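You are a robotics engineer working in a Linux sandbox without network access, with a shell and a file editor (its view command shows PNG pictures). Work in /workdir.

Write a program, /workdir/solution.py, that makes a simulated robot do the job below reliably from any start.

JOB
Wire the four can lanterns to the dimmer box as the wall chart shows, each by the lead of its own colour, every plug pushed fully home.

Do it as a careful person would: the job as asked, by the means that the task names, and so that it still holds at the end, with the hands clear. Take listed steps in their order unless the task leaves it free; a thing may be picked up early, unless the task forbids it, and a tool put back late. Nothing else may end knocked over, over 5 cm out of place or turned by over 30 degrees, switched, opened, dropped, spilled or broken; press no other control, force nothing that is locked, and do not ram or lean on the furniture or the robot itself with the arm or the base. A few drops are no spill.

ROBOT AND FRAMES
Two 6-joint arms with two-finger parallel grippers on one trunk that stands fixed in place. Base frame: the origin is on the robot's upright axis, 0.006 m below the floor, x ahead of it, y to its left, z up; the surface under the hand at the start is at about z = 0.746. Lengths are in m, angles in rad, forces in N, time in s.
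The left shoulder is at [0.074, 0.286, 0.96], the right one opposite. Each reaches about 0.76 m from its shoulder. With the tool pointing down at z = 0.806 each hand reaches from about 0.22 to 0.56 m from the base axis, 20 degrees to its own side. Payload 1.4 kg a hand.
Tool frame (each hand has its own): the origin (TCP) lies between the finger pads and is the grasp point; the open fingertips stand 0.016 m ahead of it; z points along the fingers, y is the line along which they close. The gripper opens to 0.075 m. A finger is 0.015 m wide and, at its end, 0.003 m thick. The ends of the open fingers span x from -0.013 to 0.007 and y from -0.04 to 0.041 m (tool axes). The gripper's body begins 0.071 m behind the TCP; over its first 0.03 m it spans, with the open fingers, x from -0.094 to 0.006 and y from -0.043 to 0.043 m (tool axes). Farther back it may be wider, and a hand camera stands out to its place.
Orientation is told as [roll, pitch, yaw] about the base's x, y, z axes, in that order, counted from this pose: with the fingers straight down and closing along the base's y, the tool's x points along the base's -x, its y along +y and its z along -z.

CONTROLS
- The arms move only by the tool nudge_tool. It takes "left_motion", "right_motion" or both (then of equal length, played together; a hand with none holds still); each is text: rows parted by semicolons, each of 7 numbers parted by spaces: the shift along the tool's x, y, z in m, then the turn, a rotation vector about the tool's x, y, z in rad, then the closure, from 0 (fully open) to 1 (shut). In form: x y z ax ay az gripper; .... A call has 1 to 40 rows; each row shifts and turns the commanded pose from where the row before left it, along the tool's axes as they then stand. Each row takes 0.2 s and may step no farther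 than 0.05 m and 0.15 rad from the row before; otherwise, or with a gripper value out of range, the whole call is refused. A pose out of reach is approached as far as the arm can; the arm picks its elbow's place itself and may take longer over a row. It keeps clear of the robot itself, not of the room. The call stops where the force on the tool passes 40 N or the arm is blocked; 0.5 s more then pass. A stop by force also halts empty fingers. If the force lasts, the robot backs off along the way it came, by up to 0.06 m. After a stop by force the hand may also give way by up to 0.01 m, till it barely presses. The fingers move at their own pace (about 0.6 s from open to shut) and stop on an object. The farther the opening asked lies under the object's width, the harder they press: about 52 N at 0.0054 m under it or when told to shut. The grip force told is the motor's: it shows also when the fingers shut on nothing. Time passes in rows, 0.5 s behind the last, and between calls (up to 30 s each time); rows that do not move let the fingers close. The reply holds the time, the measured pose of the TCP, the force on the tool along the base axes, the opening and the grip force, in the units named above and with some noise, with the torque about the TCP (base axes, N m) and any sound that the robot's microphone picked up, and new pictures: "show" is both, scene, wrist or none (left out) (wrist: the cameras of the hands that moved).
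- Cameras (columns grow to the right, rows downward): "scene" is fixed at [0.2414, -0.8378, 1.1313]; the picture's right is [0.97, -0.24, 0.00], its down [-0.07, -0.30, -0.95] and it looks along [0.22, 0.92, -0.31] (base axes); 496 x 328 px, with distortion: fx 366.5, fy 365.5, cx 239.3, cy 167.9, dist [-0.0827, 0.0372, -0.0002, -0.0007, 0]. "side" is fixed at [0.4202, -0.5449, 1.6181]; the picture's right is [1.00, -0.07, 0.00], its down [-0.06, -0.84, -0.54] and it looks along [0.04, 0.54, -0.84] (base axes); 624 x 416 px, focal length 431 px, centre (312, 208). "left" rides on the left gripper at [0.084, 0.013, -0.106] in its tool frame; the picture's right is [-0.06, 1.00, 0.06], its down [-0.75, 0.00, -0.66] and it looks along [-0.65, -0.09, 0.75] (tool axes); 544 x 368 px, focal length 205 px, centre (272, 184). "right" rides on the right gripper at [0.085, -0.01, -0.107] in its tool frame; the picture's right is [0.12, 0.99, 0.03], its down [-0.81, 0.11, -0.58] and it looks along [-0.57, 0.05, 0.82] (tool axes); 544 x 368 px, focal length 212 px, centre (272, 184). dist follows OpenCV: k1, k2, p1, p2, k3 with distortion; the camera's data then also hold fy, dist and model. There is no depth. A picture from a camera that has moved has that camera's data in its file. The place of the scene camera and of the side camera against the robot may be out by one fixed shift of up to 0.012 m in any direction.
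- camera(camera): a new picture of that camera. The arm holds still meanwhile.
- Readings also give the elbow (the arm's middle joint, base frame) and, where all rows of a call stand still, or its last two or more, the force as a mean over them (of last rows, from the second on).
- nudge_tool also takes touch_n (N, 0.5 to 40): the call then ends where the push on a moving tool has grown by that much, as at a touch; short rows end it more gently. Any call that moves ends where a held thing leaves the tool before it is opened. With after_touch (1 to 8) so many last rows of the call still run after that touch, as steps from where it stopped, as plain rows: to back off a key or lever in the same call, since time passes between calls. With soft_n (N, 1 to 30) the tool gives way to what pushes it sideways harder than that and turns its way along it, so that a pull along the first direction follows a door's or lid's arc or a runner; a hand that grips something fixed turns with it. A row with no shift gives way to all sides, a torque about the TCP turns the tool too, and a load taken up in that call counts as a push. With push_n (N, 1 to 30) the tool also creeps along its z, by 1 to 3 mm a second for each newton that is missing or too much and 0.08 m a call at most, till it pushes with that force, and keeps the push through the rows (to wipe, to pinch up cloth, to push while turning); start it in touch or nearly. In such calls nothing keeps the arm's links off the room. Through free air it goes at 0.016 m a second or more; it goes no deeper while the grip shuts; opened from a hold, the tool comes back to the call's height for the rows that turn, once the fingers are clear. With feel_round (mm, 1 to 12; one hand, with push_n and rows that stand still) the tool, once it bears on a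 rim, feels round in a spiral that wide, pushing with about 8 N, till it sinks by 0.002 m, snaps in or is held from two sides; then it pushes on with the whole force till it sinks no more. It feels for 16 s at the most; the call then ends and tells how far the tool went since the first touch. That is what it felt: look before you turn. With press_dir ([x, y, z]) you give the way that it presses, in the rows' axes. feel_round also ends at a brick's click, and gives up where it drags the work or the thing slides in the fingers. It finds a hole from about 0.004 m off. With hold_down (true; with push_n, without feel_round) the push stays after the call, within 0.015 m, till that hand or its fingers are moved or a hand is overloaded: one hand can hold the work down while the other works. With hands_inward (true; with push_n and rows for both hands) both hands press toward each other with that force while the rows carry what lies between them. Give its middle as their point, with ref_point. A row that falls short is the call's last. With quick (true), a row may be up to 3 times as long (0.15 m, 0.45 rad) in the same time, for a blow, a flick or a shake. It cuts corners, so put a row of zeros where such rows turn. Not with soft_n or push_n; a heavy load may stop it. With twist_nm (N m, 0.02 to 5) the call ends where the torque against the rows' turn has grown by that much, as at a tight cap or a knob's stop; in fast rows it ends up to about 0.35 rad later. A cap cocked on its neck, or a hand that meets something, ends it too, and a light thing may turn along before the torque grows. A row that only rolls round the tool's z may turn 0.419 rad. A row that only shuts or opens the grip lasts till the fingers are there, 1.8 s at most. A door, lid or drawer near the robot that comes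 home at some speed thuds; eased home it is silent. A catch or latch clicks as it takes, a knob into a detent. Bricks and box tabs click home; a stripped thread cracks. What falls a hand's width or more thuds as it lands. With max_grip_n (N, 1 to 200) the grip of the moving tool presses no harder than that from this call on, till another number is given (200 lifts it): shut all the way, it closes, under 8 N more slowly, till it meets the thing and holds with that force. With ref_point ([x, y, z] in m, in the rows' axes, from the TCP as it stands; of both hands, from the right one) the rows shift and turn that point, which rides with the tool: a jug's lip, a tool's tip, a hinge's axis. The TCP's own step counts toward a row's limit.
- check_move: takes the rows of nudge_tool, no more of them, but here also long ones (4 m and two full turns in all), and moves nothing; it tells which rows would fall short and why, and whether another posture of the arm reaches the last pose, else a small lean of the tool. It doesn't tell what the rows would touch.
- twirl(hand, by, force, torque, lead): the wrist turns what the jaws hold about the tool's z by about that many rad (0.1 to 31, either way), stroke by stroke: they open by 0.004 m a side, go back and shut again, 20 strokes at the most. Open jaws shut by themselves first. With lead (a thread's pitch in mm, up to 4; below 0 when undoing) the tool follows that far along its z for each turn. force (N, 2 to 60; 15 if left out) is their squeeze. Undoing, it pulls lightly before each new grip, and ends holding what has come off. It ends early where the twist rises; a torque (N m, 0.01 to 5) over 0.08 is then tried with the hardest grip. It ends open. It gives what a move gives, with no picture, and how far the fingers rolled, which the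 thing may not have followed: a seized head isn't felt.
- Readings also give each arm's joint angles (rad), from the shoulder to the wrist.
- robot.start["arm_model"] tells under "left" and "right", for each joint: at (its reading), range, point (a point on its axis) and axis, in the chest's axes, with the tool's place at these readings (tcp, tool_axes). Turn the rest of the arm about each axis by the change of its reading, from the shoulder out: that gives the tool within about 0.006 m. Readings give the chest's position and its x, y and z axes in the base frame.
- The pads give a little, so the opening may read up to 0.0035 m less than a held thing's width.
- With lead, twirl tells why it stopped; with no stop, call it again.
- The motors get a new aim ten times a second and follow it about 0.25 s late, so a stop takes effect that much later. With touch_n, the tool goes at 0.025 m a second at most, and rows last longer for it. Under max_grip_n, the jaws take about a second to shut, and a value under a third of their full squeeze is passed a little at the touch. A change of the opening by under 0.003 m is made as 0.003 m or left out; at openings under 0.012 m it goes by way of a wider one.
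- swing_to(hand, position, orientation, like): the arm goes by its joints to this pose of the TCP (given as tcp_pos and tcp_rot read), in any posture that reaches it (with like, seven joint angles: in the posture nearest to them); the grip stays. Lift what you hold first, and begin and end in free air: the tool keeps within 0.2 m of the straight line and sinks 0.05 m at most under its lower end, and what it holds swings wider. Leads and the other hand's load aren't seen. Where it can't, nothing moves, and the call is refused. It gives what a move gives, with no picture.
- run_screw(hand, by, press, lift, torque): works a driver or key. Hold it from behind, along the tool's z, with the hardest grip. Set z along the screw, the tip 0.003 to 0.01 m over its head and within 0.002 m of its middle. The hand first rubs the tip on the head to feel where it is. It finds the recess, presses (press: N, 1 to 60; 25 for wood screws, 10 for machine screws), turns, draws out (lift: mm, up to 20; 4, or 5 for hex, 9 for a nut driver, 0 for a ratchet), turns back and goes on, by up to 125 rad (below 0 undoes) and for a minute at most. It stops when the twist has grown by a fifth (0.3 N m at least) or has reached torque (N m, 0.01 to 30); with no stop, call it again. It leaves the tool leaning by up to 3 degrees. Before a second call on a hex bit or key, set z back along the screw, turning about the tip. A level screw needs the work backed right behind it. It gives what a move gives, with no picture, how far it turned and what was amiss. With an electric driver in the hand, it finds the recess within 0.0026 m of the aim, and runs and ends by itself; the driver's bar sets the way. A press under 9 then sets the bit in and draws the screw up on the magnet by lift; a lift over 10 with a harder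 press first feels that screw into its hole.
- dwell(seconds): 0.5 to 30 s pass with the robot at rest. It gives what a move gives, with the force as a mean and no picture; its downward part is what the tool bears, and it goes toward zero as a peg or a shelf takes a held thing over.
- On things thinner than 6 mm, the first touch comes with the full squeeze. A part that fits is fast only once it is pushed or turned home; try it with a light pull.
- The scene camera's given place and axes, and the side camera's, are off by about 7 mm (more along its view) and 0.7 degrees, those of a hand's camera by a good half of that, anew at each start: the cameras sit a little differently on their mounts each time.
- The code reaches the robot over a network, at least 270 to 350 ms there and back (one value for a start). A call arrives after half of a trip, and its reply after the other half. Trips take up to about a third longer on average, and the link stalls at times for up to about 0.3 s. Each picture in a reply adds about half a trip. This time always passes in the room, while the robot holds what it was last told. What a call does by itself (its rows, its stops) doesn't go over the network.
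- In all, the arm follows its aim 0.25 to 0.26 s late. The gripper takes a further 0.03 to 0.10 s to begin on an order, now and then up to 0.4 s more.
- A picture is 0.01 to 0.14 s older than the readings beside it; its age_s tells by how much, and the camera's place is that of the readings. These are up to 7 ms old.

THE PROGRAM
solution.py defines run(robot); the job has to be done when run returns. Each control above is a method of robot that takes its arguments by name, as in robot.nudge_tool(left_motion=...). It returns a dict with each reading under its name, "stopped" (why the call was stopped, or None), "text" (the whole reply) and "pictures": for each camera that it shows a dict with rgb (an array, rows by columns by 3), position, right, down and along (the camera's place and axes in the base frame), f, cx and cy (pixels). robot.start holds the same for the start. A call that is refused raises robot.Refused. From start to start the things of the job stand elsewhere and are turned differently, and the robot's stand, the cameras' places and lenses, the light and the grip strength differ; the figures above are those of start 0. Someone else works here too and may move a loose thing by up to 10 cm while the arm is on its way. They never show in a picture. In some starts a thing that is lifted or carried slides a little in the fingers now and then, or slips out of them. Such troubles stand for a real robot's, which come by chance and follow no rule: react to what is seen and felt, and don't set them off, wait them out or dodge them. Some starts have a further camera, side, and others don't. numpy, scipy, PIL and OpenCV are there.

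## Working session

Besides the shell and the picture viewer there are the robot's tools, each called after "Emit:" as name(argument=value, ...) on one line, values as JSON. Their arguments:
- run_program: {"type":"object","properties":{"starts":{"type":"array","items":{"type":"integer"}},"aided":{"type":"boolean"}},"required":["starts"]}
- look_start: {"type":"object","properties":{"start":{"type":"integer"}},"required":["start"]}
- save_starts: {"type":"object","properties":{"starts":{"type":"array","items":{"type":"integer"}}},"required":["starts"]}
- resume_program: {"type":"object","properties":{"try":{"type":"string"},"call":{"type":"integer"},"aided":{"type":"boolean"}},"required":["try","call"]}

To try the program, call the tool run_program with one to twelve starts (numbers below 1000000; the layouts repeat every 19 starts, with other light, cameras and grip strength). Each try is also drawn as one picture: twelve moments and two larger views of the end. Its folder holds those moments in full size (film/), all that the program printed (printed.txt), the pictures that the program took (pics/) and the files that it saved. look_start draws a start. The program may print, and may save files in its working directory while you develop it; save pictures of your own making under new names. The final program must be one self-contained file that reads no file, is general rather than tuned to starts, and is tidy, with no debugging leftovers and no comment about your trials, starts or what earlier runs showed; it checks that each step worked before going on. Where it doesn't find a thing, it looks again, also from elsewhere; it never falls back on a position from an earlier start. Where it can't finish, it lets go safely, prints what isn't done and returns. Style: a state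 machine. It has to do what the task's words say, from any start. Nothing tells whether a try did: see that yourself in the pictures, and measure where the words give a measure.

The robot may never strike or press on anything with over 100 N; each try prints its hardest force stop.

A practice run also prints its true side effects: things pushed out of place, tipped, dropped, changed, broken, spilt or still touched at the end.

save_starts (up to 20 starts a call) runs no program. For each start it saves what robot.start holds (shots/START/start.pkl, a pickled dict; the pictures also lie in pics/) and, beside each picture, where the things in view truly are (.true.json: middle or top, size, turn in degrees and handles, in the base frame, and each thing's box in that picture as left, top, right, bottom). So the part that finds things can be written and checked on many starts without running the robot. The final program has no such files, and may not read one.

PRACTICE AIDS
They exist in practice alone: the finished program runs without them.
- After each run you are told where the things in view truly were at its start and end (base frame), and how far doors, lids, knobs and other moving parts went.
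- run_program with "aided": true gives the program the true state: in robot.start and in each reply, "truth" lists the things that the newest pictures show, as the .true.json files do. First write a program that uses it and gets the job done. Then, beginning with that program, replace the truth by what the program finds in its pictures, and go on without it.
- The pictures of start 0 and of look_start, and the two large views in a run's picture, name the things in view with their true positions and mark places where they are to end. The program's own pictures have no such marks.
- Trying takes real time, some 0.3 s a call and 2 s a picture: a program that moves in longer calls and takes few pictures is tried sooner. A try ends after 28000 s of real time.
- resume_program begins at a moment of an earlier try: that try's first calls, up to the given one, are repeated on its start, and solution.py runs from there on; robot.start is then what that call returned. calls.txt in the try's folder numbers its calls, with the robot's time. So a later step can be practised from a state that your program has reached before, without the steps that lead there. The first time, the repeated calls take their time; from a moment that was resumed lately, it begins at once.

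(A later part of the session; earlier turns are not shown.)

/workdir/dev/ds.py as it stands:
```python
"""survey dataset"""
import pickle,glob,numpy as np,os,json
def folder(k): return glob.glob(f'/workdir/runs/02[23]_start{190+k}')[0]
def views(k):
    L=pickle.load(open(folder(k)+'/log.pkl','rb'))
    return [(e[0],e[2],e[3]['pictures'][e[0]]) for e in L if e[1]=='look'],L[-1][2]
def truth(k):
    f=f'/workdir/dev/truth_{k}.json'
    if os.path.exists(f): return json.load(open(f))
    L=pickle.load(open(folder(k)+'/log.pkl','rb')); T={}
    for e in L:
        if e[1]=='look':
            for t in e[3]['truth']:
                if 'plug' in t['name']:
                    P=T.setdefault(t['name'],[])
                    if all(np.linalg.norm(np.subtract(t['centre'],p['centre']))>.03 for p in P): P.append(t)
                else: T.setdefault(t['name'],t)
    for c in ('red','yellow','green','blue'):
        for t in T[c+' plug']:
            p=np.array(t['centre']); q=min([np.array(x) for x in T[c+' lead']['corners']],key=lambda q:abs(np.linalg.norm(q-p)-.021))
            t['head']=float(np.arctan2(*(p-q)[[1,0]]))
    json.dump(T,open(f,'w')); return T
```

```bash
cd /workdir && cat dev/x1.py dev/x2.py dev/x3.py dev/rp.py dev/t_plan.py; ls dev runs | head -120
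```

```text
def tr(W,tag):
    arm=W.arm; v=W.view(arm); s=W.errand.socket; T=W.robot.truth
    T=T['things'] if isinstance(T,dict) else T
    H=[t for t in T if t['name']==('dimmer box' if s.on_box else s.colour+' can lantern')][0]
    P=min([t for t in T if t['name']==s.colour+' plug'],key=lambda t:length(np.subtract(t['centre'],place_of(W.mouth))))
    if not hasattr(W,'H0'): W.H0=H
    R=W.mouth[:3,:3]; dy=np.radians(H['yaw']-W.H0['yaw']); R1=turn('z',dy)[:3,:3]@R
    d=np.subtract(P['centre'],H['centre'])@R1
    d[0]+=((0.048 if s.on_box else 0.041)+0.0228)*W.scene.scale
    h=W.scene.holder(s); h2=h.at(h.pose); h2.known=h.pose
    sg=W.scene.refine([v],[h2],(0.012,0.006,0.003)); m=h2.socket(W.scene.chart[s.colour])
    print(tag,'read',apply(np.linalg.inv(W.mouth)@arm.tool,W.tip)*1000,'seen',apply(np.linalg.inv(m)@v.tool,W.tip)*1000,f'true {d[0]*1000:.1f} tilt {P["tilt"]} holder',np.subtract(H['centre'],W.H0['centre'])@R*1000,round(np.degrees(dy)),H['tilt'],'F',arm.force@R,'SNAP'*arm.snapped)
def stage(W,F,D,twists,ff=0.7):
    arm=W.arm
    force=F*W.mouth[:3,0]-D*Z
    here=shift(apply(arm.tool,W.tip)-place_of(W.mouth)) if 0 else np.eye(4)
    q=arm.solve(W.plug_at(W.depth(),0,np.array(twists)))
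    aims=q+yielding(arm.hand,q,force,W.tip)
    dq=np.diff(np.vstack([q[:1],q]),axis=0)
    aims+=ff*arm.friction*np.clip(dq/0.01,-1,1)
    arm.drive([*between(arm.aim+W.scene.offsets[arm.hand],aims[0],0.015),*aims[1:]])
def body(W):
    restore(W,SNAP)
    W.line_up(); arm=W.arm; arm.snapped=False
    tr(W,'before')
    arm.move(shift(W.mouth[:3,0]*(0.011-W.depth()))@arm.tool,0.008,free=False); tr(W,'enter')
    stage(W,3,5,[0.]); tr(W,'probe')
    tw=A*np.sin(np.arange(0,NC*NP+1)*2*np.pi/NP)
    for F,D in SCHED:
        was=arm.snapped
        stage(W,F,D,tw); tr(W,f'{F} {D}')
        if was or W.depth()>0.025: break
def sweep(W,F=2.5,T=2.3,n=24,top=0.006,low=-0.009):
    arm=W.arm; M=W.mouth[:3,:3]
    q=np.array([arm.solve(W.plug_at(0,z)) for z in np.linspace(top,low,n)])
    sway=np.resize([1,1,-1,-1],n)*1.0; sway[-1]=0
    aims=q+yielding(arm.hand,q,F*M[:,0],W.tip)+sway[:,None]*yielding(arm.hand,q,T*M[:,1],W.tip)
    aims[:,1:4]+=(np.sign(q[-1]-q[0])*arm.friction)[1:4]*0.8
    arm.drive([*between(arm.aim+W.scene.offsets[arm.hand],aims[0],0.01),*aims[1:]])
def body(W):
    restore(W,SNAP); Arm.trim=lambda *a:None
    W.line_up(); arm=W.arm; arm.snapped=False; M0=W.mouth
    for off in OFFS:
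        W.mouth=M0@shift(np.array(off)/1000)
        arm.move(W.plug_at(-0.004,0.007)); a=apply(np.linalg.inv(M0)@arm.tool,W.tip)*1000
        sweep(W); W.mouth=M0; tr(W,f'{off} {a}')
        arm.drive([arm.q]); arm.follow([arm.solve(W.plug_at(d,0,t)) for d,t in((0,.12),(-.002,-.12),(-.005,.12),(-.009,-.12),(-.014,0))],free=False)
        arm.move(W.plug_at(-0.014,0.016)); v=W.view(arm); W.scene.update([v]); s=W.errand.socket
        M0=W.mouth=arm.tool@np.linalg.inv(v.tool)@shift(W.scene.socket_seen(v,s,np.zeros(3)))@W.scene.socket_pose(s)
OFFS=[(0,0,0),(0,3,0),(0,-3,0),(0,0,-3),(0,0,3),(3,0,0),(-3,0,0),(0,6,0),(0,-6,0)]
def body(W):
    restore(W,SNAP); Arm.trim=lambda *a:None
    W.line_up(); arm=W.arm; arm.snapped=False
    arm.move(W.plug_at(-0.004,0.007)); sweep(W,F=3,top=0.007,low=-0.011); tr(W,'sweep')
    tw=A*np.sin(np.arange(0,NC*NP+1)*2*np.pi/NP)
    for F,D in SCHED:
        was=arm.snapped
        stage(W,F,D,tw); tr(W,f'{F} {D}')
        if was or W.depth()>0.025: break
SCHED=[(4,3),(5,6),(7,9),(9,12),(11,15),(14,18),(17,22)]; NC=3; NP=6
"""replay helpers: views and snapshots of a run"""
from sol import *
import glob,json,pickle
from mont import mont
np.set_printoptions(precision=1,suppress=True,linewidth=200)
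class Run:
    def __init__(s,name):
        s.d=d=glob.glob('/workdir/runs/'+name)[0]
        C=[int(l.split()[0]) for l in open(d+'/calls.txt') if 'camera' in l and l[0].isdigit()]
        F=sorted([f for f in glob.glob(d+'/pics/*.png') if '/000_' not in f],key=lambda f:int(f.split('/')[-1].split('_')[0]))
        s.M=dict(zip(C[::-1],F[::-1])); s.N=sorted(int(f.split('_')[-1][:-4]) for f in glob.glob(d+'/snap_*.pkl'))
    def snap(s,n):
        D=pickle.load(open(f'{s.d}/snap_{max(k for k in s.N if k<=n)}.pkl','rb')); S=D['scene']; S.plan=Plan(0.001)
        S.leads={c:cv2.imdecode(g,0).astype(np.float32)/255 for c,g in S.leads.items()}; return D
    def view(s,n,S=None,opening=0.011):
        f=s.M[n]; h=f.split('_')[-1][:-4]; J=json.load(open(f[:-4]+'.json')); J['rgb']=cv2.imread(f)[...,::-1]
        if not hasattr(s,'mv'): s.mv=pickle.load(open(s.d+'/moves.pkl','rb'))
        q={m[0]:m[4] for m in s.mv if m[1]<=n}; o=[x for x in HANDS if x!=h][0]
        v=View(J,h,q[h],opening,arm_hulls(o,q[o]+S.offsets[o],0.02,S.mounts[o]) if S and o in q else [])
        return S.set_camera(v) if S else v
def overlay(v,things,z=6,w=30,c=None,pts=()):
    c=np.round(v.project(apply(v.tool,0.012*Z)) if c is None else c).astype(int); lo=c-w
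    im=cv2.resize(np.clip(v.image,0,255).astype(np.uint8)[lo[1]:lo[1]+2*w,lo[0]:lo[0]+2*w],None,fx=z,fy=z,interpolation=cv2.INTER_CUBIC)
    px=lambda p:tuple(np.round((p-lo+.5)*z-.5).astype(int).tolist())
    for t in things:
        C=np.array(list(itertools.product((-1,1),repeat=3)))
        for a,b in itertools.combinations(C,2):
            if (a!=b).sum()==1: cv2.line(im,*[px(v.project(apply(t.frame,x*Plug.HALF))) for x in (a,b)],(255,0,255),1,cv2.LINE_AA)
        cv2.circle(im,px(v.project(apply(t.frame,Plug.TIP*X))),3,(0,255,255),-1)
    for p in pts: cv2.circle(im,px(p),2,(255,255,255),-1)
    return im[::-1,::-1]
def full(v,S,things=None,sight=(),z=1.0):
    im=np.ascontiguousarray(cv2.resize(np.clip(v.image,0,255).astype(np.uint8),None,fx=z,fy=z,interpolation=cv2.INTER_CUBIC))
    px=lambda p:tuple(np.round((np.nan_to_num(p,nan=-99).clip(-3000,3000)+.5)*z-.5).astype(int).tolist())
    C=np.array(list(itertools.product((-1,1),repeat=3)))
    for t in things or S.standing:
        dx,dy,_,lo,hi=t.SOLIDS[0]
        if isinstance(t,Plug): dx=Plug.HALF[0]
        for a,b in itertools.combinations(C,2):
            P=[v.project(apply(t.frame,x*(dx,dy,(hi-lo)/2)+(hi+lo)/2*Z)) for x in (a,b)]
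            if (a!=b).sum()==1 and np.isfinite(P).all(): cv2.line(im,*map(px,P),(255,0,255),1,cv2.LINE_AA)
    for s in sight:
        if s.view is v:
            for p,e in zip(s.pixels,s.errors()): cv2.circle(im,px(p),2,(0,255,255) if abs(e)<1.8 else (255,0,0),-1)
    return im[::-1,::-1]
import os; os.environ['OMP_NUM_THREADS']='1'; os.environ['OPENBLAS_NUM_THREADS']='1'
from draw import *
import time,sys
def one(k):
    S=scene(k); S.chart=CH; P=Planner(S); o=f'{k:2d} '
    t=time.time()
    for s in SOCKETS:
        o+=s.colour[0]+'LB'[s.on_box]+':'+'/'.join('%.1f'%min(P.entry(s,h,plug_grip(l))[0] for l in PLUG_LEANS) for h in HANDS).replace('inf',' - ')+' '
    o+='| '
    for p in S.plugs:
        E=P.pluggings(p); c=min([e.cost for e in E],default=9)
        o+=p.colour[0]+'%.1f'%c
        if c>1.5:
            e=P.staging(p); o+='(%s)'%('%.1f'%e.cost if e else 'X')
        o+=' '
    return o+f't {time.time()-t:.0f}'
from multiprocessing import Pool
for o in Pool(2).imap(one,[int(a) for a in sys.argv[1:]] or range(19)): print(o,flush=True)
dev:
__pycache__
build.py
draw.py
ds.py
ed.py
fit0.pkl
fit0.py
fit1.py
fit2.py
kin.py
last.sh
layouts.py
log.py
mont.py
mp.py
ov.py
pz.py
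resume.pkl
rp.py
scene_0.pkl
scene_1.pkl
scene_10.pkl
scene_11.pkl
scene_12.pkl
scene_13.pkl
scene_14.pkl
scene_15.pkl
scene_16.pkl
scene_17.pkl
scene_18.pkl
scene_2.pkl
scene_3.pkl
scene_4.pkl
scene_5.pkl
scene_6.pkl
scene_7.pkl
scene_8.pkl
scene_9.pkl
sol.py
t1.py
t2.py
t3.py
t_arr.py
t_chart.py
t_chart2.py
t_col.py
t_fr.py
t_hand.py
t_mv.py
t_plan.py
t_survey.py
t_tex.py
t_tip.py
t_y.py
t_y2.py
tex_front.png
tex_lan.png
tex_top.png
truth.py
truth_0.json
truth_1.json
truth_10.json
truth_11.json
truth_12.json
truth_13.json
truth_14.json
truth_15.json
truth_16.json
truth_17.json
truth_18.json
truth_2.json
truth_3.json
truth_4.json
truth_5.json
truth_6.json
truth_7.json
truth_8.json
truth_9.json
x1.py
x1p.py
x2.py
x3.py
x4.py
xl.py
zoom.py

runs:
002_start4
003_start11
006_start11
007_start11
008_start11
009_start11
010_start11
011_start11
012_start11
013_start11
014_start11
015_start11
016_start11
017_start11
018_start11
019_start11
020_start11
021_start11
022_start190
022_start191
022_start192
022_start193
022_start194
022_start195
022_start196
022_start197
022_start198
022_start199
023_start200
023_start201
023_start202
```

```bash
cd /workdir && ls runs | tail -20; cat runs/030_*/out.txt | tail -15; cat runs/031_*/out.txt | tail -15; cat runs/032_*/out.txt | tail -15; cat dev/x4.py dev/t_arr.py dev/draw.py dev/t_survey.py; tail -30 runs/025_start15/out.txt
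```

```text
023_start202
023_start203
023_start204
023_start205
023_start206
023_start207
023_start208
024_start13
024_start9
025_start13
025_start14
025_start15
025_start9
026_start14
027_start14
028_start15
029_start15
030_start15
031_start11
032_start11
    held [129] [ 0.6  0.  -0.8] [0.  2.4 0. ] w 0.0107
    mouth [ 0.5  1.6 -0.1] [408.6 -93.2 771.8] -17.9 tip [-29.6  -0.9  46.2]
    held [131] [ 0.6  0.  -0.8] [0.  1.9 0. ] w 0.0107
    mouth [ 0.5  1.6 -0.1] [408.2 -95.3 770.6] -17.9 tip [-23.2  -0.9  18.3]
    held [134] [ 0.6  0.  -0.8] [0.  1.9 0. ] w 0.0107
    mouth [ 0.5  1.6 -0.1] [410.3 -95.9 770.6] -17.7 tip [-10.4  -1.2  -0.4]
sweep read [ 2.8 -3.3 -1.2] seen [ 2.5 -0.6 -0.7] true 1.7 tilt 94 holder [0. 0. 0.] 0 0 F [-6.5 -1.6  8.3] 
4 3 read [ 4.7 -3.3  0.4] seen [ 3.8 -0.7 -0.6] true 2.7 tilt 93 holder [0. 0. 0.] 0 0 F [-3.7  2.8  1.6] 
5 6 read [ 5.3 -3.4 -0.6] seen [ 4.5 -0.7 -0.6] true 3.6 tilt 93 holder [0. 0. 0.] 0 0 F [-4.8  2.9  3.8] 
7 9 read [ 5.8 -3.8 -1. ] seen [ 5.3 -0.7 -0.6] true 3.9 tilt 93 holder [0. 0. 0.] 0 0 F [-5.9  3.4  7. ] 
9 12 read [ 6.6 -4.2 -1.6] seen [ 5.8 -0.8 -0.7] true 4.9 tilt 93 holder [0. 0. 0.] 0 0 F [-8.   2.9  9.2] 
11 15 read [ 7.6 -4.5 -2.4] seen [ 6.9 -0.7 -0.7] true 5.8 tilt 93 holder [0. 0. 0.] 0 0 F [-9.6  2.9 12.6] 
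   ! 148 heard: snap
14 18 read [ 9.1 -5.1 -2.5] seen [ 8.2 -0.8 -0.7] true 6.2 tilt 93 holder [0. 0. 0.] 1 0 F [-10.3   3.8  13.2] SNAP
17 22 read [10.2 -5.8 -3.8] seen [ 9.  -0.8 -0.7] true 7.1 tilt 93 holder [0. 0. 0.] 1 0 F [-13.    2.7  17.4] SNAP
  File "solution.py", line 1536, in run
    try: W=Wiring(Spy(robot)); body(W)
                               ~~~~^^^
  File "solution.py", line 1546, in body
    for h,arm in W.arms.items(): arm.reset_aim(); W.rest(arm); arm.set_fingers(0.032)
                                                  ~~~~~~^^^^^
  File "solution.py", line 1307, in rest
    self.travel(arm, pose)
    ~~~~~~~~~~~^^^^^^^^^^^
  File "solution.py", line 1288, in travel
    arm.follow(self.planner.route(arm.hand, arm.q, arm.solve(pose), arm.opening, things, load), 0.025 if holding else 0.04)
               ~~~~~~~~~~~~~~~~~~^^^^^^^^^^^^^^^^^^^^^^^^^^^^^^^^^^^^^^^^^^^^^^^^^^^^^^^^^^^^^
  File "solution.py", line 1132, in route
    raise Setback(f"there is no free way for the {hand} arm")
sol.Setback: there is no free way for the right arm
def body(W):
    rng=np.random.default_rng(0); out=[]
    for h,arm in W.arms.items():
        W.scene.mounts[h]=View(W.robot.start['pictures'][h],h,arm.readings,arm.opening,[]).mount
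    for h,arm in W.arms.items(): arm.reset_aim(); W.rest(arm); arm.set_fingers(0.032)
    for h,arm in W.arms.items():
        W.travel(arm,tool_pose((0.38,0.15*SIDE[h],0.96),0,0.3)); n=0
        while n<170:
            P=tool_pose((rng.uniform(.15,.36),SIDE[h]*rng.uniform(-.15,.45),rng.uniform(.75,.85)),rng.uniform(-2.5,2.5),rng.choice([.78,.78,.5,.2,-.1]))
            q=inverse(h,P)
            if slack_of(q)<.05: continue
            H=arm_hulls(h,q,.032,W.scene.mounts[h]); m=np.vstack(H[:-1])[:,0].min()
            if not .09<m<.19: continue
            n+=1; Ps=forward(h,np.linspace(arm.aim,q,7)); st=np.linalg.inv(Ps[:-1])@Ps[1:]
            rows=';'.join(' '.join(f'{v:.6f}' for v in (*place_of(s),*rotation_of(s),arm.closure)) for s in st)
            out.append((h,q,H,W.robot.r.check_move(**{h+'_motion':rows})['text']))
        W.rest(arm)
    pickle.dump(out,open('chk.pkl','wb'))
import os; os.environ['OMP_NUM_THREADS']='1'; os.environ['OPENBLAS_NUM_THREADS']='1'
from draw import *
import time,sys
def one(k):
    S=scene(k); S.chart=CH; S.seated={}; S.shallow={}
    for t in S.standing+S.plugs: t.pinned=getattr(t,'pinned',set())
    P=Planner(S); o=f'{k:2d} tr {P.trouble(S):.1f} span {max(map(S.span,COLOURS)):.2f} '; t=time.time(); ex=[]
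    for _ in range(5):
        e=P.rearranging()
        if not e: break
        ex.append((apply(e.thing.pose,e.thing.footprint()),COL[e.thing.colour]))
        o+=f'| {e.thing.colour} {e.hand[0]} {length(place_of(e.goal)-e.thing.place)*100:.0f}cm {np.degrees(wrap(heading_of(e.goal)-e.thing.heading)):.0f} ln {np.arccos(-e.grip[2,2]):.2f} '
        S.lanterns=S.with_lantern(e.thing.colour,e.goal).lanterns
    o+=f'=> {P.trouble(S):.1f} span {max(map(S.span,COLOURS)):.2f} worst {max(min(P.entry(s,h,plug_grip(l))[0] for l in PLUG_LEANS for h in HANDS) for s in SOCKETS):.1f} t {time.time()-t:.0f}'
    return o,(draw(S,extra=ex) if ex else None),k
from multiprocessing import Pool
R=list(Pool(2).imap(one,[int(a) for a in sys.argv[1:]] or range(19)))
for r in R: print(r[0])
R=[r for r in R if r[1] is not None]; mont([r[1][:260] for r in R],3,'../view/a.png',[r[2] for r in R])
from sol import *
import pickle
from mont import mont
COL=dict(red=(220,30,30),yellow=(220,190,0),green=(0,150,0),blue=(30,60,230),box=(90,90,90))
CH=dict(red=2,yellow=4,green=1,blue=3)
def scene(k):
    S=pickle.load(open(f'/workdir/dev/scene_{k}.pkl','rb')); S.plan=Plan(0.001); S.leads={c:g.astype(np.float32)/255 for c,g in S.leads.items()}; return S
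def draw(S,z=0.5,extra=()):
    im=np.full(S.plan.spots.shape[:2]+(3,),255,np.float32)
    for c,g in S.leads.items():
        g=np.clip(g*1.5,0,1)[...,None]; im=im*(1-g)+g*COL[c]
    im=np.ascontiguousarray(im.astype(np.uint8))
    px=lambda p:tuple(np.round((np.array(p[:2])-Plan.LOW)/0.001).astype(int)[::-1].tolist())
    for x in np.arange(0.1,0.8,0.1): cv2.line(im,px((x,-.6)),px((x,.6)),(220,220,220))
    for y in np.arange(-0.5,0.51,0.1): cv2.line(im,px((0,y)),px((1,y)),(220,220,220) if abs(y)>.01 else (120,120,120))
    for t in S.standing:
        dx,dy=t.SOLIDS[0][:2]
        cv2.polylines(im,[np.array([px(apply(t.frame,(dx*i,dy*j,0))) for i,j in[(1,1),(1,-1),(-1,-1),(-1,1)]])],True,COL[t.colour],3,cv2.LINE_AA)
        for c in (CH if t is S.box else [t.colour]):
            s=t.socket(CH[c]); cv2.line(im,px(place_of(s)),px(apply(s,-0.012*X)),COL[c],6,cv2.LINE_AA)
    for p in S.plugs: cv2.arrowedLine(im,px(apply(p.frame,-0.02*X)),px(apply(p.frame,0.035*X)),(0,0,0),2,cv2.LINE_AA,tipLength=.3)
    for pts,c in extra:
        for p in pts: cv2.circle(im,px(p),2,c,-1)
    return cv2.resize(im[::-1,::-1][:,70:-70],None,fx=z,fy=z,interpolation=cv2.INTER_AREA)
if __name__=='__main__':
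    mont([draw(scene(k)) for k in range(9)],3,'/workdir/view/a.png',list(range(9)))
    mont([draw(scene(k)) for k in range(9,19)],3,'/workdir/view/b.png',list(range(9,19)))
import os; os.environ['OMP_NUM_THREADS']='1'; os.environ['OPENBLAS_NUM_THREADS']='1'
from sol import *
import ds,sys,time,pickle
np.set_printoptions(precision=1,suppress=True,linewidth=200)
def read(r,h):
    T=shift(r[h+'_tcp_pos']); T[:3,:3]=Rotation.from_euler('xyz',r[h+'_tcp_rot']).as_matrix(); return T@FINGERS_DOWN
def mk(h,r,c,o=[]): return View(c,h,inverse(h,read(r,h)),r[h+'_width'],o)
def load(k,use=(0,1,2,3,4,5,7)):
    V,st=ds.views(k); S=Scene(0.741)
    for h in HANDS: S.mounts[h]=true_mount([mk(h,st,st['pictures'][h])])
    O=dict(left='right',right='left')
    return S,[mk(*v,arm_hulls(O[v[0]],inverse(O[v[0]],read(v[1],O[v[0]])),0,S.mounts[O[v[0]]])) for i,v in enumerate(V) if i//2 in use]
def report(k,S):
    T=ds.truth(k); E=[];A=[];P=[];B=[]
    for t in S.standing:
        n='dimmer box' if t is S.box else t.colour+' can lantern'
        if n in T: E.append(t.place[:2]-T[n]['centre'][:2]); A.append(np.degrees(wrap(t.heading-np.radians(T[n]['yaw']+90))))
    for p in S.plugs:
        t=min(T[p.colour+' plug'],key=lambda t:length(p.place-t['centre'])); P.append(length((p.place-t['centre'])[:2]-np.mean(E,0))); B.append(np.degrees(wrap(p.heading-t['head'])))
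    return f"{k} tab {1000*(S.table-T['blue can lantern']['foot_top_z'][0]):.1f} s {S.scale/(T['blue can lantern']['size'][2]/.167):.3f} shift {np.mean(E,0)*1000} dev {length(E-np.mean(E,0)).max()*1000:.1f} yaw {np.array(A)} plugs {len(P)} {max(P)*1000:.1f} {max(np.abs(B)):.0f}"
def one(k):
    S,views=load(k); t=time.time(); ok=S.survey(views)
    if not ok: return f'{k} failed'
    o=report(k,S)+f' t {time.time()-t:.0f} '+str([t.colour for t in S.update(views[:4])])+str([agreement(S.refine(views[:4],S.standing,(.004,)),t) for t in S.standing]).replace('np.int64','')
    S.last=None; S.plan=None; S.leads={c:np.uint8(g*255) for c,g in S.leads.items()}; pickle.dump(S,open(f'scene_{k}.pkl','wb')); return o
if __name__=='__main__':
    from multiprocessing import Pool
    cv2.setNumThreads(1)
    for o in Pool(2).imap(one,[int(a) for a in sys.argv[1:]] or range(19)): print(o,flush=True)
    tip [-9.1  0.7 -0.2]
    tip [ 5.8  0.3 -0.7]
   push 7 touch 5.8 in 3.2 tip [9.  0.6 0.6] snap False F [-4.9 -0.2  1. ]
   ! 105 heard: snap
   push 10 touch 5.8 in 6.7 tip [12.5  0.5  0.9] snap True F [-7.7  0.   1.4]
   push 13 touch 5.8 in 8.4 tip [14.2  0.8  0.8] snap True F [-13.1  -0.3   7.3]
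[107] t263 r413 let_go
[109] t267 r416 look
    update ['red [ 5.5  2.7 -0.1] -2'] []
[119] t290 r436 choose
    right yellow Plug [ 396.9 -238.9] -66 -> ('yellow', True) cost 0.51 lean 0.78 hd -0 roll 0.0 open 0.032
[119] t290 r436 pick
    held [127] [ 0.6  0.  -0.6] [0.  1.3 0. ] w 0.0107
[127] t305 r453 line_up
    update ['yellow [-2.8 -0.3  0.3] 3'] []
    held [129] [ 0.6  0.  -1. ] [0.  1.9 0. ] w 0.0107
    mouth [ 0.7  2.1 -0.1] [408.2 -92.5 771.8] -18.1 tip [-28.   -1.1  46.9]
    held [131] [ 0.6  0.  -0.6] [0.  0.7 0. ] w 0.0107
    mouth [ 0.7  2.1 -0.1] [408.9 -95.5 770.9] -18.1 tip [-23.9  -1.   18.7]
    held [134] [ 0.6  0.  -0. ] [ 0.  -0.4  0. ] w 0.0107
    mouth [ 0.7  2.1 -0.1] [409.5 -95.1 770.7] -18.0 tip [-8.5 -5.  -1.4]
[135] t320 r486 push_home
    tip [-6.5 -0.3  0.2]
    tip [ 1.6 -4.3 -4.3]
   push 7 touch 1.6 in 9.7 tip [11.3 -5.7  1.8] snap False F [-3.6 -3.1 -3. ]
   push 10 touch 1.6 in 21.3 tip [22.9 -9.4  1.8] snap False F [-4.6 -2.7 -1.7]
PUSH_HOME: the plug did not go home
[140] t336 r531 recover
[140] t336 r531 finish
pending [Socket(colour='red', on_box=False), Socket(colour='red', on_box=True), Socket(colour='yellow', on_box=True), Socket(colour='green', on_box=False), Socket(colour='green', on_box=True), Socket(colour='blue', on_box=False), Socket(colour='blue', on_box=True)]
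```

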